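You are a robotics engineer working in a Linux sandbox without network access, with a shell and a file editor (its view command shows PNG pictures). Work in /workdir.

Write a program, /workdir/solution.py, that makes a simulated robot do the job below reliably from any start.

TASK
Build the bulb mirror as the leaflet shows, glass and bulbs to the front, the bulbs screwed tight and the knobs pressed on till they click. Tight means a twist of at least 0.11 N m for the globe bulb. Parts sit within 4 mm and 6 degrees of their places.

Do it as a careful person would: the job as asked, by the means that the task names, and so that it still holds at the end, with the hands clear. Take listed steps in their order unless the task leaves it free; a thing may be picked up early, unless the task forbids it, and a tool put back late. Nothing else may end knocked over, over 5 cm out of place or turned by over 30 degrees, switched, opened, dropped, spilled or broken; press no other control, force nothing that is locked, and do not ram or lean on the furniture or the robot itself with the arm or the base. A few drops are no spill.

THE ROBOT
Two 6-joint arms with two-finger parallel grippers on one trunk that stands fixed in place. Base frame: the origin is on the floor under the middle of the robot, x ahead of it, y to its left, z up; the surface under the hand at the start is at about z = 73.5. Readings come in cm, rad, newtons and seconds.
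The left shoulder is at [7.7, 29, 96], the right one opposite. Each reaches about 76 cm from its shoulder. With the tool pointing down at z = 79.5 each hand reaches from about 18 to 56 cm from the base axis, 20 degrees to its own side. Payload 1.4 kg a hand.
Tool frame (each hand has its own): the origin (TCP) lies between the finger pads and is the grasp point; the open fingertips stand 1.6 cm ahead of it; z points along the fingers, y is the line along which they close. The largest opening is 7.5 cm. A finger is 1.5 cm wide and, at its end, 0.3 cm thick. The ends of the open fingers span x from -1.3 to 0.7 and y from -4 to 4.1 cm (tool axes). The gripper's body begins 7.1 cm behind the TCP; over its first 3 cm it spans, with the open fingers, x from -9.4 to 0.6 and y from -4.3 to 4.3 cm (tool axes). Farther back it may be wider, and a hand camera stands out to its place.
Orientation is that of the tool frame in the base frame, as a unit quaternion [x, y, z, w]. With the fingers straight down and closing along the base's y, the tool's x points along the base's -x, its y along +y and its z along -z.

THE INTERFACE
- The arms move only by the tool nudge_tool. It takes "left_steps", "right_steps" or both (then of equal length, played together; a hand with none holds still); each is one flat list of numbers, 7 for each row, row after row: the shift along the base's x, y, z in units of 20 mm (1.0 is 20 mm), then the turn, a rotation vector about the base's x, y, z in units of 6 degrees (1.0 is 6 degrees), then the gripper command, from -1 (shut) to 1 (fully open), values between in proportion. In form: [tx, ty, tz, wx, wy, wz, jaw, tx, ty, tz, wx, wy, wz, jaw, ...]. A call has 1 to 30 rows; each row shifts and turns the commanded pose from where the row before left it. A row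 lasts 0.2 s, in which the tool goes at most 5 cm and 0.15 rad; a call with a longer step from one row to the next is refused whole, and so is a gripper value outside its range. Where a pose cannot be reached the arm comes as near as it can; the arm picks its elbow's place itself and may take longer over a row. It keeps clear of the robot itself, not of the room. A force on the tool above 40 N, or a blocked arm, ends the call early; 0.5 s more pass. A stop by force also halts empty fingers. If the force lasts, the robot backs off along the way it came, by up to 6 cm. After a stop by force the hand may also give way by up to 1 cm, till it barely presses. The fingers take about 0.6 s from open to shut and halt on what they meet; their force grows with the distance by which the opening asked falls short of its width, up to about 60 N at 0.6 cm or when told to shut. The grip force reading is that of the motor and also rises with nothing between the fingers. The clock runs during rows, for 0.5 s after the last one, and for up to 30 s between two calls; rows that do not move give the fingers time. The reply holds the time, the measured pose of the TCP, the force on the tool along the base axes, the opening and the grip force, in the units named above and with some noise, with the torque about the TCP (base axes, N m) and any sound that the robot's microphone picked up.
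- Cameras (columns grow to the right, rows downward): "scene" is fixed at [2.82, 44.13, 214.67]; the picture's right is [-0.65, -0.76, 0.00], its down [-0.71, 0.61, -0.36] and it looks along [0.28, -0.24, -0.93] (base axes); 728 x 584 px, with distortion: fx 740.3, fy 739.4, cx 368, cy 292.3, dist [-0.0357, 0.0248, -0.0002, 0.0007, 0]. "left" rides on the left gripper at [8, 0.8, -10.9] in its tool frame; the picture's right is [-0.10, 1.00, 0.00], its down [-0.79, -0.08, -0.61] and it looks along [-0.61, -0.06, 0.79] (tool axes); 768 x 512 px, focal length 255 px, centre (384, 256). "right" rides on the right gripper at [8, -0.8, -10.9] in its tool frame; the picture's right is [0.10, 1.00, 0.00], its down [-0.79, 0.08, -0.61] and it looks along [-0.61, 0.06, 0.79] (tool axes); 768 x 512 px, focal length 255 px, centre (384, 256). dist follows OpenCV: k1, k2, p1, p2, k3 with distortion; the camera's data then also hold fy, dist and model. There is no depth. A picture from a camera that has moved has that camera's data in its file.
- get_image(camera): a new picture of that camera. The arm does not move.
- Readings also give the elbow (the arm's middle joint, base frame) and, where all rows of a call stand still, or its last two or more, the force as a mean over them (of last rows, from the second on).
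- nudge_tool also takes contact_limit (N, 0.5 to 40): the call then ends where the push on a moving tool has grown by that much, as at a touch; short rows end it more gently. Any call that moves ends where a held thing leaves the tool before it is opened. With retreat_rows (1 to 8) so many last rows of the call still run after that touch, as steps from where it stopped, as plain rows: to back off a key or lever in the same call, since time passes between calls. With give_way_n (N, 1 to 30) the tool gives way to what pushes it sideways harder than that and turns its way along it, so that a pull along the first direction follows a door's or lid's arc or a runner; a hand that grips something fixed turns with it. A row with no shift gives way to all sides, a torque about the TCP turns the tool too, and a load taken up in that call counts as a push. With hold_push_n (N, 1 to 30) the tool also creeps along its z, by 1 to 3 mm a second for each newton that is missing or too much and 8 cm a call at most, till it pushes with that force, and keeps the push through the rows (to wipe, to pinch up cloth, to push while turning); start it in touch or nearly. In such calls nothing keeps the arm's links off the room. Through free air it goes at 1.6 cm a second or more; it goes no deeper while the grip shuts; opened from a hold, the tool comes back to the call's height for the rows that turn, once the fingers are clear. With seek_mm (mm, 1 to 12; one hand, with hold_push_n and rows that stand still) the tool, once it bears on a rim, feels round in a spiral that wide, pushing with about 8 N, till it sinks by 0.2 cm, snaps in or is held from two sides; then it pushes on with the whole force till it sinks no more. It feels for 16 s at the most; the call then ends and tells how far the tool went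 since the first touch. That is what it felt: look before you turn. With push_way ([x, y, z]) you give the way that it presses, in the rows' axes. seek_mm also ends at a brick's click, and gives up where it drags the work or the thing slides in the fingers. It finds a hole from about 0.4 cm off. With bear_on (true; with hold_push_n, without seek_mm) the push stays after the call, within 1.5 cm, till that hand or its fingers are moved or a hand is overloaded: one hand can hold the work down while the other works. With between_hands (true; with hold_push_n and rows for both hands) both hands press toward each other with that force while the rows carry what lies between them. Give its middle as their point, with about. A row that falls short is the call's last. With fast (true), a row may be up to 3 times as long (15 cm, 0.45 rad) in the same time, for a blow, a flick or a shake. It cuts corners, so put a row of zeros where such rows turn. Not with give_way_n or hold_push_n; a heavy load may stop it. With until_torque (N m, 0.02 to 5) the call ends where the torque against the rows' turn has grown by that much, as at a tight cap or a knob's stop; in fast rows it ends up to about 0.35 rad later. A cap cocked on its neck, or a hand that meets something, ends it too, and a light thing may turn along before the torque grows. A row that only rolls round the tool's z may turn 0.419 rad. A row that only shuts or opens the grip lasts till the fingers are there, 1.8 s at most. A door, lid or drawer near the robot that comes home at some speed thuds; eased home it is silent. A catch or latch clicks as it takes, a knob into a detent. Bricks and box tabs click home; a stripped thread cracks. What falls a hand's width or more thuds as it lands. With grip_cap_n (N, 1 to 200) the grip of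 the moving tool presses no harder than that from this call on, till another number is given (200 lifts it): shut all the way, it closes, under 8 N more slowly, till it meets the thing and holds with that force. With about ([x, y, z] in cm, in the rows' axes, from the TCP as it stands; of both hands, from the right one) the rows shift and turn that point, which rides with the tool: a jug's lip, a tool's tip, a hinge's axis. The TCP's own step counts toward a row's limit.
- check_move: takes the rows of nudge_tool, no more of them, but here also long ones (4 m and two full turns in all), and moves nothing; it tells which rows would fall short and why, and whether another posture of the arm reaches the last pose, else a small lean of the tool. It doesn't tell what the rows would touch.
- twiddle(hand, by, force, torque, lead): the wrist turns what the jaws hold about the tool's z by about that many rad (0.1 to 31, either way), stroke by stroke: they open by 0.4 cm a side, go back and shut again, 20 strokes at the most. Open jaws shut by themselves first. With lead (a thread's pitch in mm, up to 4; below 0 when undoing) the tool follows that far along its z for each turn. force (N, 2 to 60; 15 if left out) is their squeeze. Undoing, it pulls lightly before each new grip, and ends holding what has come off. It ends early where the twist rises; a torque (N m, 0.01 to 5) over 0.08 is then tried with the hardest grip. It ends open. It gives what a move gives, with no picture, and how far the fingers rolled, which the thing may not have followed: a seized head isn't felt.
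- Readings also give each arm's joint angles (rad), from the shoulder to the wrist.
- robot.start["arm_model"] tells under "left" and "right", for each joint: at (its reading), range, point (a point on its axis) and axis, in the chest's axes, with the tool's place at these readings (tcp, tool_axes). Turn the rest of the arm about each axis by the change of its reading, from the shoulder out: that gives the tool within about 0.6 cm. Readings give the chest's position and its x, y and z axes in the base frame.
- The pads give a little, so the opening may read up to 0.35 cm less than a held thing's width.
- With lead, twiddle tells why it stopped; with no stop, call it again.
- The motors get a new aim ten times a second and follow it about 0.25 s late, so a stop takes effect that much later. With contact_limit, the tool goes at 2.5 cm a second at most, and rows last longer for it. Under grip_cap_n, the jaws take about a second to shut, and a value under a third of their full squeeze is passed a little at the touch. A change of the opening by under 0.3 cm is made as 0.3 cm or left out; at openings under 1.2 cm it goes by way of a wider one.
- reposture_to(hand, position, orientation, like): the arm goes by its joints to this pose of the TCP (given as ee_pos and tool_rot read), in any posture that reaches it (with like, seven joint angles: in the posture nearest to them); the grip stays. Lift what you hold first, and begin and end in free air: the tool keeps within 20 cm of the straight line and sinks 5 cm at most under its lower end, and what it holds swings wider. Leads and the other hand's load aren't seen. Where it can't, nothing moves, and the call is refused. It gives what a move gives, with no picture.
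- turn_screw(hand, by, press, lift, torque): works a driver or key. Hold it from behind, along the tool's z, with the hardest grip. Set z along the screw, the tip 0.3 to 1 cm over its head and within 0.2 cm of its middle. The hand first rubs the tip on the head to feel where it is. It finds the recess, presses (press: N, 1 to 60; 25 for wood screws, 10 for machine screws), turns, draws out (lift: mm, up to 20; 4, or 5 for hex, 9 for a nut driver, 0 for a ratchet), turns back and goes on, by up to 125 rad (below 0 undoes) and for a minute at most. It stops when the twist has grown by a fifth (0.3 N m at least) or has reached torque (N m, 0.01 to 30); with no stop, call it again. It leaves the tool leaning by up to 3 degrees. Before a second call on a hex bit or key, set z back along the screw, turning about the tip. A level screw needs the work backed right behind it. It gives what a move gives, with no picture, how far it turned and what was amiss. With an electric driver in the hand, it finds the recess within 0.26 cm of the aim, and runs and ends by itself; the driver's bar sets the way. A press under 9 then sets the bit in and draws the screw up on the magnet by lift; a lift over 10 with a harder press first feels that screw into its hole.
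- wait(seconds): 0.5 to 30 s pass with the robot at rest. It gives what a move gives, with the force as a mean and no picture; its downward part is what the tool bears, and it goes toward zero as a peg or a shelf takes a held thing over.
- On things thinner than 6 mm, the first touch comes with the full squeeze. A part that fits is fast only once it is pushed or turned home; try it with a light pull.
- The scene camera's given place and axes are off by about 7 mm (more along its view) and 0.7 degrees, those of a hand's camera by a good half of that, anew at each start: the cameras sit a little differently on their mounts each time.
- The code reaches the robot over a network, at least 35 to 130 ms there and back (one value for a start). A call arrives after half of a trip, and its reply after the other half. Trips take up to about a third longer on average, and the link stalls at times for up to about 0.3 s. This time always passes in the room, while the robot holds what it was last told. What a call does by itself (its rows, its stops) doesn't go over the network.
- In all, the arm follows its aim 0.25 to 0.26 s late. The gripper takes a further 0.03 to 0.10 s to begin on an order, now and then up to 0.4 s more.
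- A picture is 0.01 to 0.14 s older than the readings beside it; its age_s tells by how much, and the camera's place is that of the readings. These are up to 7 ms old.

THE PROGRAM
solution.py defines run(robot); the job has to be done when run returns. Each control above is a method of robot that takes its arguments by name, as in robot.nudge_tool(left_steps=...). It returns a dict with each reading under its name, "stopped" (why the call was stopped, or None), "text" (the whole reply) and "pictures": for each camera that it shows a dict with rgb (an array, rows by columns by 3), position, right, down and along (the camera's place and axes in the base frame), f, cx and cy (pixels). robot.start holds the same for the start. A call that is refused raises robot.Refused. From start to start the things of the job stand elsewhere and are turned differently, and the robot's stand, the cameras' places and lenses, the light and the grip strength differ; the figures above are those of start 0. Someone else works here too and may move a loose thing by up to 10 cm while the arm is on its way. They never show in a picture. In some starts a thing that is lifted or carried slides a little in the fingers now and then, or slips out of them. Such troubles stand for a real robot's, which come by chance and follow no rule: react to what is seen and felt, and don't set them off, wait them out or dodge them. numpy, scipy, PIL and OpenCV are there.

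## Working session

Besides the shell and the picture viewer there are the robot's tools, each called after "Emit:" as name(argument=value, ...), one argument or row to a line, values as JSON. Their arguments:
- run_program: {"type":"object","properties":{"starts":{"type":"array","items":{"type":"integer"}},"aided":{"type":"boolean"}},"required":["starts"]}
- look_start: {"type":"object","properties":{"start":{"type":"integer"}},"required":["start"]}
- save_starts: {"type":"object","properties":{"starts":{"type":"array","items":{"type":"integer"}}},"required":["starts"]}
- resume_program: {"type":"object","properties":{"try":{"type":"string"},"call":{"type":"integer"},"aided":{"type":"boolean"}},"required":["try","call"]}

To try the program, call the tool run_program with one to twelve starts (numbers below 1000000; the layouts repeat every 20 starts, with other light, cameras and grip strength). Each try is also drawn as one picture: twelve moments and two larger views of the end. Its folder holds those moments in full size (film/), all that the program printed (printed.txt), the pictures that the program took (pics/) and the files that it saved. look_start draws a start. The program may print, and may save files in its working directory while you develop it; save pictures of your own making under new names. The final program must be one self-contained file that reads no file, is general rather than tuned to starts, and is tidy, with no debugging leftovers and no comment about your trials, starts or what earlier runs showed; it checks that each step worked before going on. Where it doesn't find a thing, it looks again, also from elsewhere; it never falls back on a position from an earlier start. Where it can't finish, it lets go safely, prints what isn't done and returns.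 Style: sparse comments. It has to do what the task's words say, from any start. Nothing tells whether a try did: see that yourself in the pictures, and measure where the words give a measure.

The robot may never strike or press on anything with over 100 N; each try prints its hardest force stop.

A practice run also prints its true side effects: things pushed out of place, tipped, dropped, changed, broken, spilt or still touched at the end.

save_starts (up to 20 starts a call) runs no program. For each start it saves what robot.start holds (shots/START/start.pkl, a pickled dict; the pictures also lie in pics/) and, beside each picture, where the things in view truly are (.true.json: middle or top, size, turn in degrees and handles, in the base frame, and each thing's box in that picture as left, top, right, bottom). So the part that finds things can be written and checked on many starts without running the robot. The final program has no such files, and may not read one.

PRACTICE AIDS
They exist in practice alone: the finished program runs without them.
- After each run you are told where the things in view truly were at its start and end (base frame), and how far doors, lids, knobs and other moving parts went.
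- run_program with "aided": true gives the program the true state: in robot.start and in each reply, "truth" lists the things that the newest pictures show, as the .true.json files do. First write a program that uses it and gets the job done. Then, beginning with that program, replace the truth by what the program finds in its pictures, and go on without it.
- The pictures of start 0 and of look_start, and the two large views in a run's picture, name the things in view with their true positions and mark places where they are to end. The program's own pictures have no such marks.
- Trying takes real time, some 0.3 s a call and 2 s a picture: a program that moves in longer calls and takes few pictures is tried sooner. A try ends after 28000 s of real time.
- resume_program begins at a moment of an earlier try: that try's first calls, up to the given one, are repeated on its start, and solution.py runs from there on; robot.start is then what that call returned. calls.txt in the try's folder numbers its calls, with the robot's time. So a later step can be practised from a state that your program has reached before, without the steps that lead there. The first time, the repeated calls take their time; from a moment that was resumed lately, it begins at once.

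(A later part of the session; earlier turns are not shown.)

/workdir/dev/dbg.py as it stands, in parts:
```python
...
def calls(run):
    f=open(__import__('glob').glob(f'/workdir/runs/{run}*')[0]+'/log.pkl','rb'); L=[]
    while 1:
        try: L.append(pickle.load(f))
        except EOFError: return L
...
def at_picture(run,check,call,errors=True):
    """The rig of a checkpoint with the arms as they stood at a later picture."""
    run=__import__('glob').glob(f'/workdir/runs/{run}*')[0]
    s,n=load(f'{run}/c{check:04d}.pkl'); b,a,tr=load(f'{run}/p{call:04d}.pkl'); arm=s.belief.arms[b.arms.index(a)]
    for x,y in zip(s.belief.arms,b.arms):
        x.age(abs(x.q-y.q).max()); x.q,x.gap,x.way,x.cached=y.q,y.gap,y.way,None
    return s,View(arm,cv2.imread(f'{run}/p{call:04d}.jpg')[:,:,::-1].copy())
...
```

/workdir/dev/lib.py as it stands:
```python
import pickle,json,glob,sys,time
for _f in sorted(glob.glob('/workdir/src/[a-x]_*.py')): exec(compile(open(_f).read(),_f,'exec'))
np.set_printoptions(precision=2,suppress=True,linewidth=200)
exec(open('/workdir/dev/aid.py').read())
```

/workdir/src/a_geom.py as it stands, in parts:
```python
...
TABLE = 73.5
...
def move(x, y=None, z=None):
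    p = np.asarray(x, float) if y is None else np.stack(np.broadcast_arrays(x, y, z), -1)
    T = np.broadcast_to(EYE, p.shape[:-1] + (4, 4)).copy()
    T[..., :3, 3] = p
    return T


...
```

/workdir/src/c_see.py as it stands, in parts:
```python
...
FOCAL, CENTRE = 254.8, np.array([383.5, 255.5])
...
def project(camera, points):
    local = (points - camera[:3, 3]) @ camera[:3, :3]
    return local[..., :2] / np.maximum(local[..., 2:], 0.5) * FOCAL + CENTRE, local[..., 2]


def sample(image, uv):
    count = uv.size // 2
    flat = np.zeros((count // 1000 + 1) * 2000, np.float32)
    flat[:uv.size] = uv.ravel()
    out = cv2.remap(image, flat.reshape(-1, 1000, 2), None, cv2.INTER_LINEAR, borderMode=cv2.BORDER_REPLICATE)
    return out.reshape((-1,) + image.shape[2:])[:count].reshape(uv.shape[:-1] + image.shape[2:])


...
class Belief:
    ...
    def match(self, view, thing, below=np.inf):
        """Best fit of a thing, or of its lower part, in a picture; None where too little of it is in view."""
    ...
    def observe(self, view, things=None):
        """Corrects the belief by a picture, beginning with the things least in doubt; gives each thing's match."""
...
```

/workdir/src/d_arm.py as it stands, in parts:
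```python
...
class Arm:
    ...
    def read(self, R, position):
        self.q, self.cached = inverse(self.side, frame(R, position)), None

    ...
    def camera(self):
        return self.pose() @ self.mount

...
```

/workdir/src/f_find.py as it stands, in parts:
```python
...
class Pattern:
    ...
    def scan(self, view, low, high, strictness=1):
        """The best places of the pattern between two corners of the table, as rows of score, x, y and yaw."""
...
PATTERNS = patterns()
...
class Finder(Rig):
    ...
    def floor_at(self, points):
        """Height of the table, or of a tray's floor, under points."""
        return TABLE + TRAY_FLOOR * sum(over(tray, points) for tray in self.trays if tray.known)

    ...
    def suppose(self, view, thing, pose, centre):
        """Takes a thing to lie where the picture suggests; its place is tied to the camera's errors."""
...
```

```bash
cd /workdir; for r in 61 58 43; do echo == $r; grep -n "TROUBLE\|STAND\|SEAT\|shove\|truly\|guess\|^   !" runs/027_start$r/printed.txt | grep -v "torque grew" | cut -c1-150 | awk '{printf "%s | ", $0} END {print ""}' | cut -c1-2600; done; grep -n "170\|169" runs/027_start67/calls.txt | cut -c1-400
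```

```text
== 61
23:STAND [42.5  11.22] 20.000000000000007 8 | 45:SEAT 0 post left | 92:SEAT 1 post left | 119:SEAT 2 pane left | 159:SEAT 3 rail left | 190:SEAT 4 finial left | 217:SEAT 5 finial left | 242:SEAT 6 knob left | 261:   !355  heard: snap | 267:SEAT 7 knob right | 302:   !418  heard: snap | 308:STAND [46.5  11.22] 3.508354649267438e-15 6 | 309:shove left [-12.8  -6. ] 1 12 | 316:guess [ 46.01  11.35 -90.74] | 319:truly [ 44.77  12.09 -96.6 ] | 320:shove left [ 6.4 -6. ] 1 4 | 326:guess [ 47.33  12.21 -81.86] | 329:truly [ 47.66  12.03 -82.95] | 330:SEAT 8 bulb right | 378:SEAT 9 bulb right | 433:SEAT 10 bulb right | 483:SEAT 11 bulb left | 485:TROUBLE 750 Blocked("a move lies out of the left arm's reach") step < close_in < seize < pick < fetch < fill < <lambda> | 486:SEAT 11 bulb right | 532:SEAT 12 bulb right | 582:SEAT 13 bulb right | 
== 58
26:STAND [46.2  17.39] 30.00000000000002 14 | 41:SEAT 0 post left | 57:TROUBLE 105 Lost('the base is not where it was') line_up < fit < fill < <lambda> | 82:SEAT 1 post left | 112:SEAT 2 pane left | 168:SEAT 3 rail left | 208:SEAT 4 finial left | 236:SEAT 5 finial left | 260:SEAT 6 knob left | 278:   !406  heard: snap | 284:SEAT 7 knob left | 329:   !471  heard: snap | 335:SEAT 8 bulb right | 387:SEAT 9 bulb right | 433:SEAT 10 bulb right | 483:SEAT 11 bulb right | 546:SEAT 12 bulb right | 592:SEAT 13 bulb right | 
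== 43
37:STAND [42.42  5.12] 30.00000000000001 3 | 50:SEAT 0 post left | 83:SEAT 1 post left | 112:SEAT 2 pane left | 186:STAND [48.42  3.12] -9.213864076586628e-15 11 | 187:shove left [-14.5   0. ] 2 6 | 193:guess [ 44.49   2.14 -65.59] | 196:truly [ 44.74   1.95 -62.54] | 197:shove left [-12.8  -6. ] 2 15 | 204:guess [ 48.49   3.69 -88.82] | 207:truly [ 49.14   3.59 -85.42] | 208:SEAT 3 rail left | 247:SEAT 4 finial right | 287:TROUBLE 396 Missing('a finial is missing') fill < <lambda> | 291:SEAT 6 knob right | 315:   !441  heard: snap | 323:SEAT 7 knob left | 344:   !476  heard: snap | 350:SEAT 8 bulb right | 483:SEAT 9 bulb right | 529:SEAT 10 bulb right | 579:SEAT 11 bulb right | 625:SEAT 12 bulb right | 675:SEAT 13 bulb right | 741:TROUBLE 1113 Missing('a finial is missing') fill < <lambda> | 
96:96 169.2 s nudge_tool
97:97 169.3 s get_image
169:169 275.2 s nudge_tool
170:170 276.9 s nudge_tool
```

```bash
cd /workdir; head -37 runs/027_start43/printed.txt | cut -c1-170; sed -n 160,186p runs/027_start67/printed.txt | cut -c1-100 | head -0; cat dev/ov.py | head -30; ls runs/027_start43 runs/027_start43/pics | head -30
```

```text
  found frame tray [36.1  35.15 73.5 ] -91.0
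  found bulb tray [ 36.09 -30.54  73.5 ] -89.0
  found base [33.37  1.23 73.52] -120.0
  look 12 l fr0.82/1/7
  found rail [36.52 44.7  75.44] -1.0
  found post [45.26 39.43 75.46] 98.0
  look 14 l ra0.76/2/2 po0.66/1/0 fr0.80/1/1
  look 16 l ra0.66/1/2 fr0.76/2/1 po0.64/2/0 ba0.77/1/6
  found post [25.19 29.25 75.43] -91.0
  look 18 l po0.65/2/2 fr0.72/2/1 ra0.67/1/0 po0.71/1/0 ba0.79/1/1
  look 20 l ra0.69/1/2 fr0.77/1/1 po0.63/1/0 po0.59/1/0 ba0.69/0/1
  look 22 l ra0.70/1/1 fr0.68/1/1 po0.63/2/0 po0.58/0/0 ba0.75/1/1
  look 24 l po0.64/1/1 fr0.47/1/1 ba0.79/1/1 ra0.67/1/0 po0.64/1/0
  look 26 l po0.67/2/3 ra0.67/1/0 fr0.48/0/1 po0.70/1/1
  look 28 l ra0.77/2/3 fr0.53/1/1
  look 30 r ba0.83/1/5 bu0.77/1/6 bu0.69/1/1 bu0.83/1/1 bu0.64/1/1 bu0.57/3/1 bu0.49/1/1 po0.70/1/1 pa0.52/1/1 fr0.50/1/1 po0.72/1/0 ra0.69/1/0
  look 32 l ra0.72/1/2 fr0.83/1/1
  look 34 l ra0.71/2/1 fr0.60/2/1 po0.61/1/0 po0.73/1/0
  look 36 l po0.67/2/2 fr0.48/1/1 ra0.73/1/0 po0.63/2/0
  look 38 l ra0.73/1/2 po0.71/2/0 fr0.40/1/0 po0.70/1/0
  look 40 r ba0.88/1/2 bu0.81/1/1 bu0.62/1/1 bu0.53/1/1 fr0.56/2/1 po0.69/0/0 ra0.80/0/0
  look 42 r bu0.86/3/3 bu0.78/1/1 bu0.88/1/1 bu0.59/1/0 bu0.70/1/0 bu0.61/1/0 bu0.60/1/0 pa0.55/0/0 ba0.85/2/1
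  look 44 r bu0.83/1/2 bu0.46/2/1 bu0.75/2/1 bu0.58/1/1 pa0.63/2/1 bu0.69/1/1 bu0.68/1/1 ba0.80/2/1
  look 46 r bu0.79/2/3 bu0.72/2/1
  look 48 r bu0.88/2/2 bu0.65/0/0 bu0.64/2/0 bu0.54/0/0 ba0.83/1/0 pa0.54/1/0
  look 50 r bu0.64/1/1 bu0.86/1/0 bu0.66/1/0 bu0.88/1/0 bu0.64/1/0 ba0.76/1/0 pa0.53/1/1 bu0.63/1/0
  look 52 r bu0.56/1/1 bu0.64/1/0 bu0.72/2/0 bu0.84/1/0 bu0.66/1/0 bu0.79/0/0 pa0.76/0/1 ba0.75/1/1
  look 54 r ba0.83/1/2 fr0.24/1/0
  look 56 r bu0.80/1/1 bu0.50/2/1 bu0.84/1/0 bu0.56/1/0 bu0.51/1/0 ba0.65/1/0
  look 58 r bu0.49/1/1 bu0.50/1/1 bu0.84/1/0 ba0.86/2/0 bu0.50/1/1 bu0.82/1/1 pa0.24/0/1 bu0.61/1/1 bu0.59/1/1 po0.68/1/0 fr0.38/1/0 po0.74/1/0
  look 60 l ba0.84/1/2 po0.68/2/1 po0.78/1/0 fr0.03/0/0 ra0.79/1/0 bu0.27/1/1 pa0.56/1/1
  look 62 r bu0.60/1/1 bu0.71/1/0 bu0.66/0/0 bu0.54/0/0 bu0.59/1/0 pa0.39/0/1 bu0.48/1/0
  look 64 r bu0.63/1/1 bu0.67/1/0 bu0.40/1/0 ba0.75/1/1
  look 66 l ba0.85/1/2 po0.71/1/1 fr0.33/0/0 po0.78/0/0 bu0.42/1/1 ra0.69/1/0 pa0.57/2/1
  look 68 r bu0.76/1/6 ba0.71/4/1 pa0.50/1/3 po0.68/1/0 bu0.69/1/1
checkpoint surveyed 68 t 132.5
STAND [42.42  5.12] 30.00000000000001 3
exec(open('/workdir/dev/lib.py').read()); exec(open('/workdir/dev/dbg.py').read())
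# ov.py run cols scale crop calls...
run=glob.glob(f'/workdir/runs/{sys.argv[1]}*')[0]; cols=int(sys.argv[2]); k=float(sys.argv[3]); crop=sys.argv[4]; ims=[]
for c in sys.argv[5:]:
    raw=c.endswith('r'); c=c.rstrip('r')
    b,arm,tr=load(f'{run}/p{int(c):04d}.pkl'); rgb=cv2.imread(f'{run}/p{int(c):04d}.jpg')[:,:,::-1].copy()
    v=View(arm,rgb); im=draw(b,v,k,[] if False else None) if not raw else cv2.resize(rgb[:,:,::-1],None,fx=k,fy=k,interpolation=cv2.INTER_CUBIC)
    if crop.startswith('c'):
        x,y,h=map(int,crop[1:].split(',')); x0,y0,x1,y1=x-h,y-h,x+h,y+h
    elif crop.startswith('t'):
        a=b.arms[0 if crop[1]=='l' else 1]; th=[t for t in b.things if t.parent is a]; p=(th[0].pose() if th else a.pose())[:3,3]
        x,y=project(arm.camera(),p)[0].astype(int); h=int(crop[2:]); x=np.clip(x,h,768-h); y=np.clip(y,h,512-h); x0,y0,x1,y1=x-h,y-h,x+h,y+h
    elif crop!='-': x0,y0,x1,y1=map(int,crop.split(','))
    if crop!='-': im=im[int(y0*k):int(y1*k),int(x0*k):int(x1*k)].copy()
    cv2.putText(im,c+arm.name[0],(4,14),0,0.5,(0,0,255),1); ims.append(im)
tile(ims,cols)
runs/027_start43:
c0068.pkl
c0096.pkl
c0107.pkl
c0126.pkl
c0137.pkl
c0150.pkl
c0164.pkl
c0188.pkl
c0202.pkl
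c0223.pkl
c0243.pkl
c0261.pkl
c0300.pkl
c0312.pkl
c0332.pkl
c0348.pkl
c0357.pkl
c0372.pkl
c0396.pkl
c0425.pkl
c0435.pkl
c0445.pkl
c0458.pkl
c0470.pkl
c0480.pkl
c0489.pkl
c0526.pkl
c0559.pkl
c0581.pkl
```

```bash
cd /workdir; python dev/ov.py 027_start43 2 0.9 - 18r 26r 44r 52r; sed -n 1,120p src/c_see.py
```

```text
# ---------------------------------------------------------------- pictures

FOCAL, CENTRE = 254.8, np.array([383.5, 255.5])


def nominal_mount(side):
    along = unit([-0.609, -0.06 * side, 0.791])
    right = unit([-0.0975 * side, 0.995, 0])
    right = unit(right - along * (along @ right))
    return frame(np.array([right, np.cross(along, right), along]).T, (8.02, 0.8 * side, -10.96))


def project(camera, points):
    local = (points - camera[:3, 3]) @ camera[:3, :3]
    return local[..., :2] / np.maximum(local[..., 2:], 0.5) * FOCAL + CENTRE, local[..., 2]


def sample(image, uv):
    count = uv.size // 2
    flat = np.zeros((count // 1000 + 1) * 2000, np.float32)
    flat[:uv.size] = uv.ravel()
    out = cv2.remap(image, flat.reshape(-1, 1000, 2), None, cv2.INTER_LINEAR, borderMode=cv2.BORDER_REPLICATE)
    return out.reshape((-1,) + image.shape[2:])[:count].reshape(uv.shape[:-1] + image.shape[2:])


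def hand_mask(mount, gap):
    mask = np.zeros((512, 768), np.uint8)
    tip = [(0.7, 0, 1.6), (0.7, 0.3, 1.6), (-1.3, 0, 1.6), (0.7, 0.67, -1.4), (0.7, 0, -1.4), (-3.2, 0, -1.4)]
    root = tip[3:] + [(0.7, 2.4, -5.1), (0.7, 2.5, -7.3), (0.7, 0, -7.3), (-8, 0, -6)]
    body = [(0.9, 4.5, -6.5), (0.9, 4.5, -10), (-2, 3, -16), (0.9, -4.5, -6.5), (0.9, -4.5, -10), (-2, -3, -16)]
    hulls = [(np.array(part) + Y * gap / 2) * (1, sign, 1) for part in (tip, root) for sign in (-1, 1)]
    for hull in hulls + [np.array(body)]:
        cv2.fillConvexPoly(mask, cv2.convexHull(project(mount, hull)[0].astype(np.int32)), 255)
    mask = cv2.dilate(mask, np.ones((7, 7)))
    mask[:3] = mask[-3:] = mask[:, :3] = mask[:, -3:] = 255
    return mask


def blocked(eye, points, boxes, pad):
    """Which points lie behind one of the boxes (rows: rotation, centre, half size, rounding)."""
    R, centre, half, rounding = boxes[:, :9].reshape(-1, 3, 3), boxes[:, 9:12], boxes[:, 12:15], boxes[:, 15]
    length = norm(points - eye)
    ray = unit(points - eye) @ R + 1e-9
    start = (eye - centre)[:, None] @ R
    reach = (half + (rounding + pad)[:, None])[:, None]
    a, b = (-reach - start) / ray, (reach - start) / ray
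    enter, leave = np.minimum(a, b).max(2), np.maximum(a, b).min(2)
    nearest = start - ray * (ray * start).sum(2, keepdims=True)
    inside = norm(nearest) < (norm(half) + rounding + pad)[:, None]
    deep = np.where(half.any(1)[:, None], enter, -(ray * start).sum(2) - 0.5 * rounding[:, None])
    return (inside & (enter < leave) & (leave > 0) & (deep < length - np.maximum(0.1, 4 * pad)[:, None])).any(0)


class View:
    """One picture of a hand camera."""

    def __init__(self, arm, rgb):
        self.arm, self.rgb, self.camera, self.matches = arm, rgb, None, {}
        self.image = cv2.GaussianBlur(np.sqrt(rgb.astype(np.float32) + 8) * 16, (0, 0), 0.6)
        self.mask = hand_mask(arm.mount, arm.gap)
        self.fields, self.tints = {}, None

    def tint(self, index):
        """How white, how warm or how dark each pixel is, whatever the light."""
        if self.tints is None:
            r, g, b = cv2.split(np.log(cv2.GaussianBlur(self.rgb.astype(np.float32), (0, 0), 0.9) + 12))
            self.tints = np.min([r, g, b], 0), (r + g) / 2 - b, cv2.dilate(-np.max([r, g, b], 0), np.ones((3, 3)))
        return self.tints[index]

    def field(self, blur):
        """Edge strength and doubled edge angle, as a vector for each pixel."""
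        if not self.fields:
            grey = self.image.mean(2, keepdims=True)
            image = grey + 2 * (self.image - grey)
            gx, gy = (cv2.Sobel(image, -1, *d) / 8 for d in ((1, 0), (0, 1)))
            v = np.stack([(gx * gx - gy * gy).mean(2), 2 * (gx * gy).mean(2)], 2)
            self.fields[0] = v / (norm(v) + 30)[..., None]
        if blur not in self.fields:
            self.fields[blur] = cv2.GaussianBlur(self.fields[0], (0, 0), blur)
        return self.fields[blur]

    def peaks(self, uv, normal, reach):
        """Offsets and strengths of the image's edges along the normals."""
        s = np.arange(-reach - 1, reach + 1.01, 0.5)
        along = normal[:, ::-1] * (-1, 1)
        spots = uv[:, None, None] + s[:, None, None] * normal[:, None, None]
        profile = sample(self.image, spots + np.arange(-1.5, 2)[:, None] * along[:, None, None]).mean(2)
        step = profile[:, 2:] - profile[:, :-2]
        grey = step.mean(2)
        size = np.sqrt(grey ** 2 + 4 * ((step - grey[..., None]) ** 2).mean(2))
        a, b, c = size[:, :-2], size[:, 1:-1], size[:, 2:]
        strength = b * ((b >= a) & (b > c))
        offset = s[2:-2] + np.clip(0.25 * (a - c) / np.minimum(a - 2 * b + c, -1e-6), -0.3, 0.3)
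        best = np.argsort(-strength, 1)[:, :4]
        strength = np.take_along_axis(strength, best, 1)
        return np.take_along_axis(offset, best, 1), strength ** 2 / (strength ** 2 + 30)


class Outline:
    """The edges of a shape as a camera, given in the shape's frame, should see them."""

    def __init__(self, rows, camera):
        P = rows[:, :3]
        self.uv, depth = project(camera, P)
        self.normal = unit((np.cross(P - camera[:3, 3], rows[:, 3:6]) @ camera[:3, :3])[:, :2])
        slope = (self.uv - CENTRE) / FOCAL
        pull = (camera[:3, :2].T - slope[:, :, None] * camera[:3, 2]) * (FOCAL / depth)[:, None, None]
        self.flow = np.concatenate([pull, np.cross(P[:, None], pull)], 2)
        self.J = (self.normal[:, :, None] * self.flow).sum(1)
        pixels = norm(project(camera, P + rows[:, 3:6] * rows[:, 7:8])[0] - self.uv)
        group = rows[:, 8].astype(int)
        # Points of one edge share their errors, so an edge counts as few measurements.
        length = np.bincount(group, pixels)[group] + 1e-9
        self.count = rows[:, 6] * pixels / length * 3 * length / (length + 25)
        self.weight = rows[:, 6] * pixels / np.sqrt(1 + length / 40)
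        self.noise = 0.4 ** 2 + (0.02 * FOCAL / depth) ** 2
```

View /workdir/v/a.png

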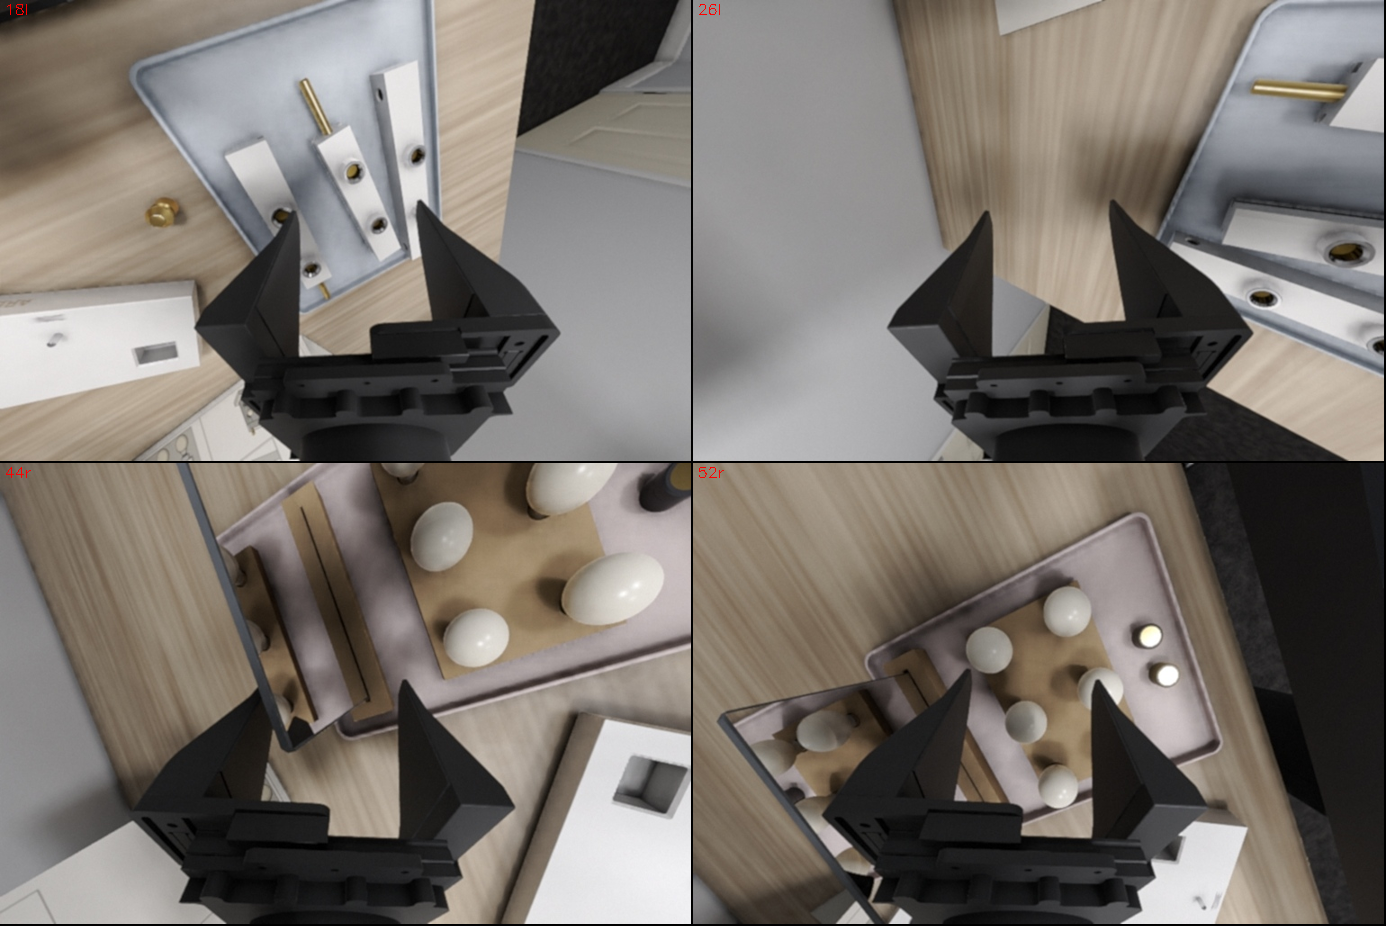

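```bash
cd /workdir; cat dev/dbg.py; sed -n 120,331p src/c_see.py
```

```text
import pickle,time,os
np.set_printoptions(precision=2,suppress=True,linewidth=200)
class Spy:
    """Counts calls and keeps the truth."""
    def __init__(s,robot):
        s.robot=robot; s.start=robot.start; s.Refused=robot.Refused; s.calls=0; s.pics=0; s.truth={}; s.note(robot.start); s.t0=time.time(); watchdog(s)
    def note(s,r):
        s.last=r.get('truth') or []
        for t in s.last: s.truth[(t['name'],round(t['centre'][0]),round(t['centre'][1]))]=t
    def __getattr__(s,name):
        f=getattr(s.robot,name)
        def call(**k):
            r=f(**k); s.calls+=1; s.note(r)
            with open('log.pkl','ab') as o: pickle.dump((s.calls,name,k,{a:b for a,b in r.items() if a not in('pictures','truth')}),o)
            if name!='get_image':
                ex=[l for l in r['text'].split('\n') if l and not l.startswith(('time_s','left_','right_','chest','left joints','right joints','stops so far','hardest press','stopped in row'))]
                if ex or r['stopped']: print(f'   !{s.calls}',(r['stopped'] or '')[:90],' | '.join(ex)[:400])
            return r
        return call
def snap(rig,view,tag=''):
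    s=rig.robot; s.pics+=1; b=rig.belief
    cv2.imwrite(f'p{s.calls:04d}.jpg',view.rgb[:,:,::-1],[1,97])
    P=b.P; b.P=None; blob=pickle.dumps((b,b.arms.index(view.arm),P.astype(np.float32) if os.environ.get('FULL') else None)); b.P=P
    open(f'p{s.calls:04d}.pkl','wb').write(blob)
def brief(m): return ' '.join(f"{t.kind[:2]}{x.score:.2f}/{x.surprise:.0f}/{x.doubt:.0f}" for t,x in m.items())
import sys,types,__main__
class Pk(pickle.Pickler):
    def reducer_override(s,o):
        if isinstance(o,type) and globals().get(o.__name__) is o and o.__module__==__name__: return (eval,('__import__("sys").DEVG["%s"]'%o.__name__,))
        return NotImplemented
    def persistent_id(s,o):
        if isinstance(o,Shape):
            return next((k for k in SHAPES if SHAPES[k] is o),'knob')
        if isinstance(o,(Spy,View)): return 'none'
class Un(pickle.Unpickler):
    def persistent_load(s,k): return SHAPES.get(k)
sys.DEVG=globals()
def dump(o,f): Pk(open(f,'wb')).dump(o)
def load(f): return Un(open(f,'rb')).load()
def snap(rig,view):
    s=rig.robot; s.pics+=1; b=rig.belief
    cv2.imwrite(f'p{s.calls:04d}.jpg',view.rgb[:,:,::-1],[1,97])
    P=b.P; b.P=np.diag(P).copy(); dump((b,view.arm,s.last),f'p{s.calls:04d}.pkl'); b.P=P
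def checkpoint(rig,tag=''):
    r=rig.reply; rig.reply=None; dump((rig,rig.robot.calls),f'c{rig.robot.calls:04d}.pkl'); rig.reply=r; print('checkpoint',tag,rig.robot.calls,'t',r['time_s'])
def restore(robot,run,call):
    rig,n=load(f'/workdir/runs/{run}/c{call:04d}.pkl'); rig.robot=Spy(robot); rig.robot.calls=n; rig.reply=robot.start; rig.sounds=[]
    for a in rig.belief.arms:
        off=norm(forward(a.side,a.q)[:3,3]-robot.start[a.name+'_ee_pos']); print('resume off',off); assert off<0.4
    return rig

def calls(run):
    f=open(__import__('glob').glob(f'/workdir/runs/{run}*')[0]+'/log.pkl','rb'); L=[]
    while 1:
        try: L.append(pickle.load(f))
        except EOFError: return L
import faulthandler,threading
LIMIT=1500
def watchdog(spy):
    def loop():
        last,t=-1,time.time()
        while 1:
            time.sleep(5)
            if spy.calls!=last: last,t=spy.calls,time.time()
            if time.time()-t>300 or time.time()-spy.t0>LIMIT:
                print('WATCHDOG',spy.calls,flush=True); faulthandler.dump_traceback(open('hang.txt','w')); os._exit(3)
    threading.Thread(target=loop,daemon=True).start()
def at_picture(run,check,call,errors=True):
    """The rig of a checkpoint with the arms as they stood at a later picture."""
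    run=__import__('glob').glob(f'/workdir/runs/{run}*')[0]
    s,n=load(f'{run}/c{check:04d}.pkl'); b,a,tr=load(f'{run}/p{call:04d}.pkl'); arm=s.belief.arms[b.arms.index(a)]
    for x,y in zip(s.belief.arms,b.arms):
        x.age(abs(x.q-y.q).max()); x.q,x.gap,x.way,x.cached=y.q,y.gap,y.way,None
    return s,View(arm,cv2.imread(f'{run}/p{call:04d}.jpg')[:,:,::-1].copy())
def rig_at(run,call):
    """The rig of the last checkpoint with the belief of the last picture up to a call."""
    import glob; run=glob.glob(f'/workdir/runs/{run}*')[0]
    last=lambda k: max(n for n in (int(f[-8:-4]) for f in glob.glob(f'{run}/{k}[0-9]*.pkl')) if n<=call)
    s,n=load(f'{run}/c{last("c"):04d}.pkl'); b,a,tr=load(f'{run}/p{last("p"):04d}.pkl')
    old=s.belief.things+s.belief.arms; m=dict(zip(b.things+b.arms,old))
    for new,t in m.items():
        for k,v in new.__dict__.items():
            if k!='belief': t.__dict__[k]=m.get(v,v) if k=='parent' else v
    class R: calls=call
    s.robot=R; return s

def coarse_guesses(view, outline, root, rng):
    """Twists, in units of the prior's root, that put the outline on edges of the picture."""
    pick = rng.choice(len(outline.uv), 90, p=outline.weight / outline.weight.sum())
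    flow, (nx, ny) = outline.flow[pick] @ root, outline.normal[pick].T
    doubled = np.stack([nx * nx - ny * ny, 2 * nx * ny], 1)
    scale = np.sqrt((flow ** 2).sum(1).mean(0))
    wide = norm(scale) > 10
    guesses = rng.normal(size=(8000 if wide else 2500, 6)) * 1.25
    for blur, keep in ((6.0, 120), (4.0, 80)) * int(wide) + ((3.0, 60), (2.0, 40), (1.2, 40)):
        spots = outline.uv[pick] + (flow @ guesses.T).transpose(2, 0, 1)
        score = (sample(view.field(blur), spots) * doubled).sum(2).mean(1)
        best = guesses[np.argsort(-score * np.exp(-0.012 * (guesses ** 2).sum(1)))[:keep]]
        guesses = np.repeat(best, 25, 0) + rng.normal(size=(keep * 25, 6)) * np.minimum(0.6 * blur / scale, 0.5)
    chosen = []
    for guess in best:
        if all(norm((guess - other) * scale) > 4 for other in chosen):
            chosen.append(guess)
    return chosen[:4]


def refine(view, rows, camera, root, guess, widths):
    """Fits the edges from one guess; gives the score, the twist and the picture's information on it."""
    for width in widths:
        outline = Outline(rows, inv(exp6(root @ guess)) @ camera)
        offset, strength = view.peaks(outline.uv, outline.normal, np.ceil(2.2 * width))
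        J, start, index = outline.J @ root, guess, np.arange(len(rows))
        for sigma in width * np.array([1, 0.85, 0.7, 0.6]):
            fit = strength * np.exp(-0.5 * ((offset - (J @ (guess - start))[:, None]) / sigma) ** 2)
            best = fit.argmax(1)
            trust, target = fit[index, best], offset[index, best] + J @ start
            w = trust * outline.count / outline.noise
            guess = np.linalg.solve(J.T @ (J * w[:, None]) + np.eye(6), J.T @ (w * target))
    evidence = outline.J.T @ (w * target)
    score = trust @ outline.weight / outline.weight.sum()
    return score, guess, outline.J.T @ (outline.J * w[:, None]), evidence


# ---------------------------------------------------------------- what is known

class Thing:
    """A part or tray, placed in the frame of a hand, of another thing or of the robot's base."""

    def __init__(self, kind, shape=None):
        self.kind, self.shape = kind, shape or SHAPES[kind]
        self.parent, self.local, self.origin, self.slot, self.known = None, EYE, EYE, None, False

    def pose(self):
        return self.local if self.parent is None else self.parent.pose() @ self.local

    def jacobian(self, size):
        H = np.zeros((6, size)) if self.parent is None else self.parent.jacobian(size)
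        H[:, self.slot] += adjoint(self.pose())
        return H

    def correct(self, d):
        self.local = self.local @ exp6(d)

    def boxes(self, T=None):
        T, solids = self.pose() if T is None else T, self.shape.solids
        return np.c_[np.tile(T[:3, :3].ravel(), (len(solids), 1)), apply(T, solids[:, :3]), solids[:, 3:]]


class Belief:
    """One Kalman filter over the errors of both arms and the poses of all things."""

    def __init__(self):
        self.P, self.arms, self.things = np.zeros((0, 0)), [], []
        self.rng = np.random.default_rng(1)

    def enrol(self, member, sigma):
        size = len(self.P)
        member.slot = slice(size, size + len(sigma))
        self.P = np.pad(self.P, (0, len(sigma)))
        self.P[member.slot, member.slot] = np.diag(np.square(sigma))

    def add(self, kind, shape=None):
        thing = Thing(kind, shape)
        self.enrol(thing, np.zeros(6))
        self.things.append(thing)
        return thing

    def put(self, thing, parent, local, sigma, about=None):
        """Forgets where the thing was; sigma is in the axes of about, a frame of the parent."""
        thing.parent, thing.local, thing.known = parent, local, True
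        self.P[thing.slot] = self.P[:, thing.slot] = 0
        self.loosen(thing, sigma, about)

    def loosen(self, thing, sigma, about=None):
        A = adjoint(inv(thing.local) @ (move(thing.local[:3, 3]) if about is None else about)) * sigma
        self.P[thing.slot, thing.slot] += A @ A.T

    def loosen_together(self, things, sigma, about):
        """Allows for things with one parent having moved as one."""
        A = np.zeros((len(self.P), 6))
        for thing in things:
            A[thing.slot] = adjoint(inv(thing.local) @ about) * sigma
        self.P += A @ A.T

    def soften(self, share):
        """Takes back some certainty about the arms and about what lies on the table."""
        for arm in self.arms:
            self.P[arm.slot, arm.slot] += np.diag((share * arm.sigma) ** 2)
        for thing in self.things:
            if thing.known and thing.parent is None:
                self.loosen(thing, share * spread((2, 2, 0.2), (0.5, 0.5, 4)))

    def adopt(self, thing, parent):
        """From now on a thing moves with what it lies on."""
        thing.parent, thing.local = parent, inv(parent.pose()) @ thing.pose()
        A = adjoint(inv(thing.local))
        self.P[thing.slot] -= A @ self.P[parent.slot]
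        self.P[:, thing.slot] -= self.P[:, parent.slot] @ A.T

    def respin(self, thing, twin):
        """Swaps a thing's pose for one that looks the same."""
        A = adjoint(inv(twin))
        thing.local = thing.local @ twin
        self.P[thing.slot] = A @ self.P[thing.slot]
        self.P[:, thing.slot] = self.P[:, thing.slot] @ A.T

    def doubt(self, thing, other, point):
        """Covariance of a point of a thing against another thing or a hand."""
        H = thing.jacobian(len(self.P)) - other.jacobian(len(self.P))
        H = H[:3] + np.cross(H[3:].T, point).T
        return H @ self.P @ H.T

    def relative(self, thing, arm):
        """How the state moves the thing against the arm's camera, in the thing's frame."""
        size = len(self.P)
        return adjoint(inv(thing.pose())) @ (thing.jacobian(size) - arm.camera_jacobian(size))

    def update(self, H, information, evidence):
        PH = self.P @ H.T
        gain = PH @ np.linalg.inv(np.eye(len(H)) + information @ H @ PH)
        step = gain @ evidence
        self.P -= gain @ information @ PH.T
        self.P = (self.P + self.P.T) / 2
        for member in self.arms + self.things:
            member.correct(step[member.slot])

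    def visible(self, view, thing):
        arm, T = view.arm, thing.pose()
        camera = arm.camera()
        eye = camera[:3, 3]
        rows = thing.shape.edges(apply(inv(T), eye))
        points = apply(T, rows[:, :3])
        uv, depth = project(camera, points)
        keep = (depth > 2) & (depth < 70) & (abs(uv - CENTRE) < CENTRE - 3).all(1)
        if thing.kind == 'fingers':
            return rows[keep]
        keep &= (sample(view.mask, uv) == 0) & (points[:, 2] > TABLE + TRAY_FLOOR + 0.25)
        if keep.any():
            parts = [(t.boxes(), -0.12 if t is thing else -0.08 if t.parent is thing or t is thing.parent else 0.08)
                     for t in self.things if t.known]
            parts += [(other.blinds(), 0.15) for other in self.arms if other is not arm]
            pad = np.concatenate([np.full(len(boxes), pad) for boxes, pad in parts])
            keep[keep] = ~blocked(eye, points[keep], np.vstack([boxes for boxes, _ in parts]), pad)
        return rows[keep]

    def match(self, view, thing, below=np.inf):
        """Best fit of a thing, or of its lower part, in a picture; None where too little of it is in view."""
        rows = self.visible(view, thing)
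        rows = rows[rows[:, 2] < below]
        if len(rows) < 10:
            return None
        camera = inv(thing.pose()) @ view.arm.camera()
        outline = Outline(rows, camera)
        if outline.weight.sum() < 18:
            return None
        H = self.relative(thing, view.arm)
        S = H @ self.P @ H.T + np.diag(spread(0.003, 0.01) ** 2)
        L = np.linalg.cholesky(S)
        flow = outline.flow.reshape(-1, 6) @ L
        root = L @ np.linalg.eigh(flow.T @ flow)[1]
        doubt = np.sqrt((flow ** 2).sum(1).mean())
        guesses = [np.zeros(6)] + (coarse_guesses(view, outline, root, self.rng) if doubt > 1.3 else [])
        fits = [refine(view, rows, camera, root, guess, (2.6, 1.6)) for guess in guesses]
        score, guess, information, evidence = max(fits, key=lambda f: f[0] * np.exp(-0.008 * f[1] @ f[1]))
        return Match(score, norm(guess), doubt, outline.weight.sum(), root @ guess, (H, information, evidence))

    def distinctness(self, view, thing):
        """How many times its doubt a thing lies from the nearest of its kind."""
        place = thing.pose()[:3, 3]
        doubt = np.linalg.inv(self.doubt(thing, view.arm, place) + 0.01 * np.eye(3))
        gaps = [t.pose()[:3, 3] - place for t in self.things if t.known and t.kind == thing.kind and t is not thing]
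        return np.sqrt(min([gap @ doubt @ gap for gap in gaps], default=999))

    def observe(self, view, things=None):
        """Corrects the belief by a picture, beginning with the things least in doubt; gives each thing's match."""
        eye, matches = view.arm.camera()[:3, 3], {}
        things = [t for t in things or self.things if t.known and norm(t.pose()[:3, 3] - eye) < 65]
        things.sort(key=lambda t: np.trace(self.doubt(t, view.arm, t.pose()[:3, 3])) + 0.05 / (1 + len(t.shape.probes)))
        for strict in (True, False):
            for thing in things:
                found = matches.get(thing)
                if (not found.good and found.doubt > 4) if found else self.distinctness(view, thing) > 4.5 + 3 * strict:
                    found = self.match(view, thing)
                    if found:
                        found.good &= not strict or found.doubt < 4 or found.score > 0.6 and found.size > 60
                        matches[thing] = found
                    if found and found.good:
                        self.update(*found.measurement)
        view.camera = view.arm.camera()
        return matches


class Match:
    def __init__(self, score, surprise, doubt, size, twist, measurement):
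        self.score, self.surprise, self.doubt, self.size = score, surprise, doubt, size
        self.twist, self.measurement = twist, measurement
        self.good = score > 0.4 + min(doubt, 20) / 150 and surprise < 5.5
```

```bash
cd /workdir; cat > dev/t2.py <<'EOF'
exec(open('/workdir/dev/lib.py').read()); exec(open('/workdir/dev/dbg.py').read()); exec(open('/workdir/dev/common.py').read())
true={'finial':[(28.5,19.5),(40.7,19.4)],'knob':[(23.5,-28.2),(23.7,-32.6)]}
for call in range(14,69,2):
    s,v=at_picture('027_start43',68,call); s.belief.observe(v)
    out=[]
    for kind in true:
        t=next(t for t in s.belief.things if t.kind==kind and not t.known)
        for p in true[kind]:
            p=np.array(p)+(-1,0.5)
            uv,d=project(v.arm.camera(),np.r_[p,75.5][None])
            if d[0]<2 or sample(v.mask,uv)[0]>0 or (abs(uv-CENTRE)>CENTRE).any(): continue
            pl=PATTERNS[kind][0].scan(v,p-2,p+2,0.2)
            if not len(pl): out.append('%s none'%kind); continue
            sc,x,y,_=pl[0]; P=s.belief.P.copy(); c=np.array([x,y,TABLE+2.3]); s.suppose(v,t,move(x,y,s.floor_at(c)),c); m=s.belief.match(v,t); s.belief.P=P; t.known=False
            out.append('%s(%.1f,%.1f) d%.0f sc%.2f fit%s'%(kind[0],x,y,d[0],sc,'%.2f/%.0f/%d'%(m.score,m.size,m.good) if m else None))
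    print(call,v.arm.name[0],' | '.join(out))
EOF
timeout 500 python dev/t2.py
```

```text
14 l 
16 l f(27.9,19.8) d22 sc0.74 fit0.67/42/1 | f(39.5,19.7) d25 sc0.77 fit0.56/35/1
18 l f(27.3,20.1) d21 sc0.77 fit0.50/41/1
20 l f(39.5,20.3) d20 sc0.74 fit0.43/41/0
22 l f(27.3,21.9) d25 sc0.64 fit0.48/36/1 | f(39.8,19.4) d32 sc0.68 fit0.53/24/1
24 l f(27.3,18.9) d27 sc0.79 fit0.60/29/1 | f(39.2,19.1) d33 sc0.73 fit0.50/22/1
26 l 
28 l 
30 r f(27.6,19.5) d28 sc0.68 fit0.58/31/1
32 l 
34 l 
36 l f(40.4,19.7) d21 sc0.72 fit0.59/45/1
38 l 
40 r 
42 r k(22.9,-27.9) d19 sc0.31 fit0.86/64/1 | k(23.1,-32.6) d20 sc0.44 fit0.87/59/1
44 r 
46 r k(24.4,-29.4) d29 sc0.36 fit0.52/41/1 | k(24.6,-33.5) d29 sc0.36 fit0.48/49/1
48 r 
50 r k(22.9,-27.6) d20 sc0.36 fit0.86/71/1 | k(23.1,-32.3) d19 sc0.37 fit0.87/81/1
52 r k(24.4,-29.1) d23 sc0.24 fit0.74/49/0 | k(24.6,-33.5) d23 sc0.22 fit0.82/57/0
54 r f(27.6,18.0) d35 sc0.72 fit0.61/24/1
56 r k(23.5,-29.7) d31 sc0.57 fit0.49/47/1 | k(24.0,-34.1) d29 sc0.41 fit0.40/52/0
58 r k(23.8,-27.6) d24 sc0.61 fit0.61/60/1 | k(23.1,-32.3) d22 sc0.52 fit0.73/61/1
60 l f(28.2,18.9) d21 sc0.82 fit0.46/39/1
62 r k(24.1,-29.4) d27 sc0.52 fit0.52/52/1 | k(24.6,-33.8) d25 sc0.45 fit0.48/47/1
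64 r f(27.3,18.0) d46 sc0.58 fit0.68/21/1 | k(23.8,-29.7) d28 sc0.46 fit0.54/52/1 | k(23.7,-34.1) d26 sc0.46 fit0.80/54/1
66 l f(39.5,17.9) d23 sc0.78 fit0.50/37/1
68 r f(27.6,20.1) d46 sc0.78 fitNone | f(39.8,20.9) d43 sc0.79 fitNone
```

```bash
cd /workdir; for d in runs/0[12][0-9]_start*; do c=$(grep -m1 "checkpoint surveyed" $d/printed.txt 2>/dev/null | awk '{print $3}'); [ -n "$c" ] && echo -n "$(basename $d):$c:$(grep -c 'found finial\|found knob' $d/printed.txt) "; done; echo; sed -n 95,225p src/b_shape.py | grep -n "def knob\|def finial" -A14 | head -60; cat dev/lib.py | head -30
```

```text
021_start3:68:2 021_start5:48:4 021_start7:26:4 022_start5:36:4 026_start32:38:4 026_start34:40:4 026_start38:20:4 026_start40:24:4 026_start41:36:4 026_start47:24:4 027_start43:68:3 027_start46:27:4 027_start52:88:2 027_start58:38:4 027_start61:32:4 027_start67:24:4 
64:def knob_shape():
65-    s = Shape()
66-    s.ring(move(0, 0, 1.82), 0.96)
67-    s.ring(EYE, 1.2, (1, 0), weight=0.5)
68-    s.cone(EYE, 1.2, 0, 1.2, 1.6)
69-    s.solid((-1.15, -1.15, 0), (1.15, 1.15, 1.8), 0.6)
70-    return s.finish()
71-
72-
73:def finial_shape():
74-    s = Shape()
75-    s.ring(EYE, 0.92, (1, 0), weight=0.5)
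76-    s.cone(EYE, 0.92, 0, 0.92, 1.4)
77-    s.ring(move(0, 0, 2.5), 1.05, (1, 0.2), weight=0.7)
78-    s.ring(move(0, 0, 3.25), 0.58, weight=0.5, count=12)
79-    s.solid((-1, -1, 0), (1, 1, 3.3), 0.7)
80-    return s.finish()
81-
82-
83-def tray_shape(with_bulbs):
84-    s = Shape()
85-    s.outline(move(0, 0, 1.55), 12.95, 15.95, 0.4, 2.5)
86-    s.solid((-13, -16, -1), (13, 16, TRAY_FLOOR))
87-    for sign in (-1, 1):
import pickle,json,glob,sys,time
for _f in sorted(glob.glob('/workdir/src/[a-x]_*.py')): exec(compile(open(_f).read(),_f,'exec'))
np.set_printoptions(precision=2,suppress=True,linewidth=200)
exec(open('/workdir/dev/aid.py').read())
```

```bash
cd /workdir; grep -l "left the tool" runs/*/printed.txt; cat > dev/t2.py <<'EOF'
exec(open('/workdir/dev/lib.py').read()); exec(open('/workdir/dev/dbg.py').read())
for f in glob.glob('/workdir/runs/*/log.pkl'):
    run=f.split('/')[3]
    try: L=calls(run)
    except Exception as e: continue
    for i,(n,name,k,r) in enumerate(L):
        if r.get('stopped') and 'left the tool' in r['stopped']:
            side='left' if 'left_steps' in k else 'right'
            prev=[x for x in L[:i] if side+'_ee_pos' in x[3]][-3:]
            print(run,n,side,r['stopped'][:40],'rows',len(k[side+'_steps'])//7)
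            for m,nm,kk,rr in prev+[L[i]]: print('    ',m,rr['time_s'],rr[side+'_ee_pos'],rr[side+'_finger_gap'],rr[side+'_grip_force'],rr[side+'_force'],kk.get('grip_cap_n'),[l for l in rr['text'].split('\n') if l.startswith('heard')])
EOF
timeout 500 python dev/t2.py
```

```text
runs/022_start5/printed.txt
runs/026_start32/printed.txt
runs/027_start67/printed.txt
022_start5 101 left stopped in row 8 (left hand): the held t rows 8
     98 152.2 [38.22, 20.46, 76.37] 5.57 0.1 [-0.1, -0.3, 0.8] None []
     99 153.1 [38.08, 20.23, 76.36] 5.57 0.1 [2.0, -0.5, -0.6] None []
     100 154.6 [38.06, 20.25, 76.37] 3.56 51.9 [1.7, -1.1, 1.1] 55 []
     101 156.4 [38.18, 20.31, 80.3] 0.0 36.6 [1.1, 0.0, -0.9] None []
022_start5 218 left stopped in row 11 (left hand): the held  rows 12
     215 336.0 [43.84, 1.57, 83.27] 3.56 51.6 [-1.1, 0.8, 1.2] 55 []
     216 338.4 [43.79, 2.5, 83.39] 3.56 51.7 [0.0, -4.6, -2.6] None []
     217 341.4 [45.34, 4.23, 83.28] 3.59 52.6 [-21.4, 0.4, 10.3] None []
     218 344.7 [49.18, 13.99, 83.6] 0.0 27.7 [-0.3, -0.1, 0.4] None []
026_start32 448 left stopped in row 4 (left hand): the held t rows 6
     443 748.6 [24.37, -24.45, 78.81] 2.05 51.8 [-1.2, 2.4, 2.7] 55 []
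     444 750.8 [24.43, -24.12, 82.53] 2.0 51.6 [-1.1, -1.3, -0.8] None []
     446 754.0 [25.5, -5.15, 80.73] 2.0 52.1 [1.5, -1.9, -1.9] None []
     448 755.4 [25.52, -4.89, 79.12] 0.0 40.2 [-0.2, 0.4, 0.8] None []Traceback (most recent call last):
  File "/workdir/dev/t2.py", line 6, in <module>
    for i,(n,name,k,r) in enumerate(L):
          ^^^^^^^^^^^^
ValueError: too many values to unpack (expected 4)
```

```bash
cd /workdir; cat > dev/t2.py <<'EOF'
exec(open('/workdir/dev/lib.py').read()); exec(open('/workdir/dev/dbg.py').read())
L=calls('027_start67')
for n,name,k,r in L[165:171]:
    if 'right_ee_pos' in r: print(n,r['time_s'],r['right_ee_pos'],r['right_finger_gap'],r['right_grip_force'],r['right_force'],r['right_torque'],k.get('grip_cap_n'),len(k['right_steps'])//7,r['text'][:150].replace('\n','|') if r['stopped'] else '')
EOF
timeout 500 python dev/t2.py; python dev/ov.py 027_start67 3 0.6 - 165 167 174; grep -n "TROUBLE" -B6 -A3 runs/022_start5/printed.txt | cut -c1-160 | head -40
```

```text
166 272.0 [52.19, -22.25, 91.84] 2.56 0.1 [2.1, -0.7, 0.1] [-0.04, -0.02, 0.03] None 6 
168 274.2 [52.18, -20.53, 90.16] 2.56 0.1 [2.8, -0.4, 0.6] [0.0, -0.01, 0.02] None 7 
169 275.2 [52.19, -20.58, 90.28] 0.36 52.9 [-2.1, 0.0, -1.3] [-0.01, 0.04, -0.04] 55 1 
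170 276.9 [52.23, -20.59, 93.91] 0.0 40.5 [-0.2, 0.4, -0.1] [-0.05, -0.03, -0.03] None 8 time_s: 276.9|left_ee_pos: [47.14, 14.66, 85.13]|left_tool_rot: [0.386, 0.664, -0.314, 0.558]|left_force: [0.6, -0.2, -0.4]|left_torque: [-0.01, -0.02
171 277.7 [52.21, -20.59, 93.92] 1.2 0.1 [-1.4, 0.0, 0.2] [0.02, 0.01, -0.01] None 1 
63-checkpoint done 91 t 139.1
64-SEAT 1 post left
65-  look 95 l fr0.83/1/2 po0.75/1/1 ra0.77/2/1 ba0.81/2/1
66-  look 97 l fr0.81/1/1 po0.75/1/1 ra0.79/1/1 ba0.75/2/1
67-grasp post 99 [0.09 0.04 0.16] [0.03 0.25 0.42]
68-   !101 stopped in row 8 (left hand): the held thing left the tool; the commanded pose is now the measured one stopped in row 8 (left hand): the held thing l
69:TROUBLE 101 Lost('the post has slipped from the fingers') send < follow < trace < line < pick < fetch < fill < <lambda>
70-  look 105 l fi0.74/1/1 fr0.85/2/1 ba0.82/2/0 ra0.72/3/1 po0.64/2/0 bu0.80/1/0 bu0.64/1/0 kn0.78/0/0 bu0.63/1/0 bu0.78/0/0 bu0.73/0/0 kn0.79/0/0
71-  found post [29.16 19.68 75.39] -91.0
72-SEAT 1 post left
73-  look 108 l fr0.81/1/2 ra0.77/3/1 po0.01/0/1 ba0.80/2/1
74:TROUBLE 108 Lost('the post is not where it was') close_in < seize < pick < fetch < fill < <lambda>
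75-  look 111 l ba0.81/2/1 fr0.74/2/1 po0.02/1/1 fi0.59/1/1 po0.63/0/0 bu0.53/1/0
76-  look 113 l fi0.71/1/2 fr0.84/2/1 ba0.85/1/0
77-  found post [25.98 26.02 75.37] -93.0
--
159-haul [11.78  4.36  0.    0.    0.    0.85] [ 0.  -4.6 -2.6] [ 0.   -0.15 -1.03] 3.56
160-haul [11.24  4.23  0.    0.    0.    0.76] [-21.4   0.4  10.3] [ 0.37 -0.37 -1.68] 3.59
161-   !218 stopped in row 11 (left hand): the held thing left the tool; the commanded pose is now the measured one stopped in row 11 (left hand): the held thin
162-haul [8.2  4.38 0.   0.   0.   0.54] [-0.3 -0.1  0.4] [0.01 0.03 0.01] 0.0
163-  look 222 l fr0.59/1/2 ra0.83/4/2 po0.14/4/6 ba0.28/5/17 pa0.16/3/10 po0.19/1/19
164-  look 224 l fr0.73/3/3 bu0.22/0/1 bu0.16/0/1 bu0.19/1/1 bu0.04/0/1 bu0.42/1/1 po0.31/3/14 ba0.27/3/12 po0.57/5/11
165:TROUBLE 224 Lost('the base is not where it was') drag < relocate < fill < <lambda>
166-  look 227 l fr0.70/1/2 po0.21/3/2 ba0.10/1/7 po0.34/2/16
167-  look 229 l fi0.75/2/1 fr0.73/1/1 ra0.88/1/1 bu0.74/3/1 kn0.85/1/0 bu0.17/0/0 bu0.31/1/0 bu0.77/1/0 kn0.89/0/0 bu0.02/0/0 bu0.57/0/0
168-  look 231 l fi0.68/1/1 fr0.82/2/1 ra0.78/2/0 fi0.71/0/0
--
173-  look 243 l fr0.64/1/1 fi0.41/1/1 ra0.71/1/0 fi0.60/1/0 bu0.41/1/1
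174-  look 245 l ra0.71/3/2 fr0.53/1/0 fi0.73/1/1
175-  look 247 r bu0.86/2/3 bu0.42/1/1
176-  look 249 l ra0.60/2/1 fr0.56/1/0 fi0.68/1/0 fi0.70/0/1
177-  look 251 l ra0.63/1/1 fr0.74/1/1 fi0.67/1/0 fi0.69/0/0
178-  look 253 r bu0.57/2/1 bu0.78/2/0 bu0.63/1/0 kn0.81/0/0 bu0.79/1/0 bu0.76/1/0 kn0.88/0/0 bu0.63/1/0 bu0.60/0/0 fr0.42/1/1
179:TROUBLE 253 Failed('the base cannot be found') recover
180-STAND [54.93  2.28] 23.213705411805744 11
181-SEAT 3 rail left
182-  look 256 l ra0.72/4/1 fr0.47/1/1
--
186-checkpoint fetched 262 t 428.0
187-  look 265 l ra0.78/1/1 fr0.56/1/1
```

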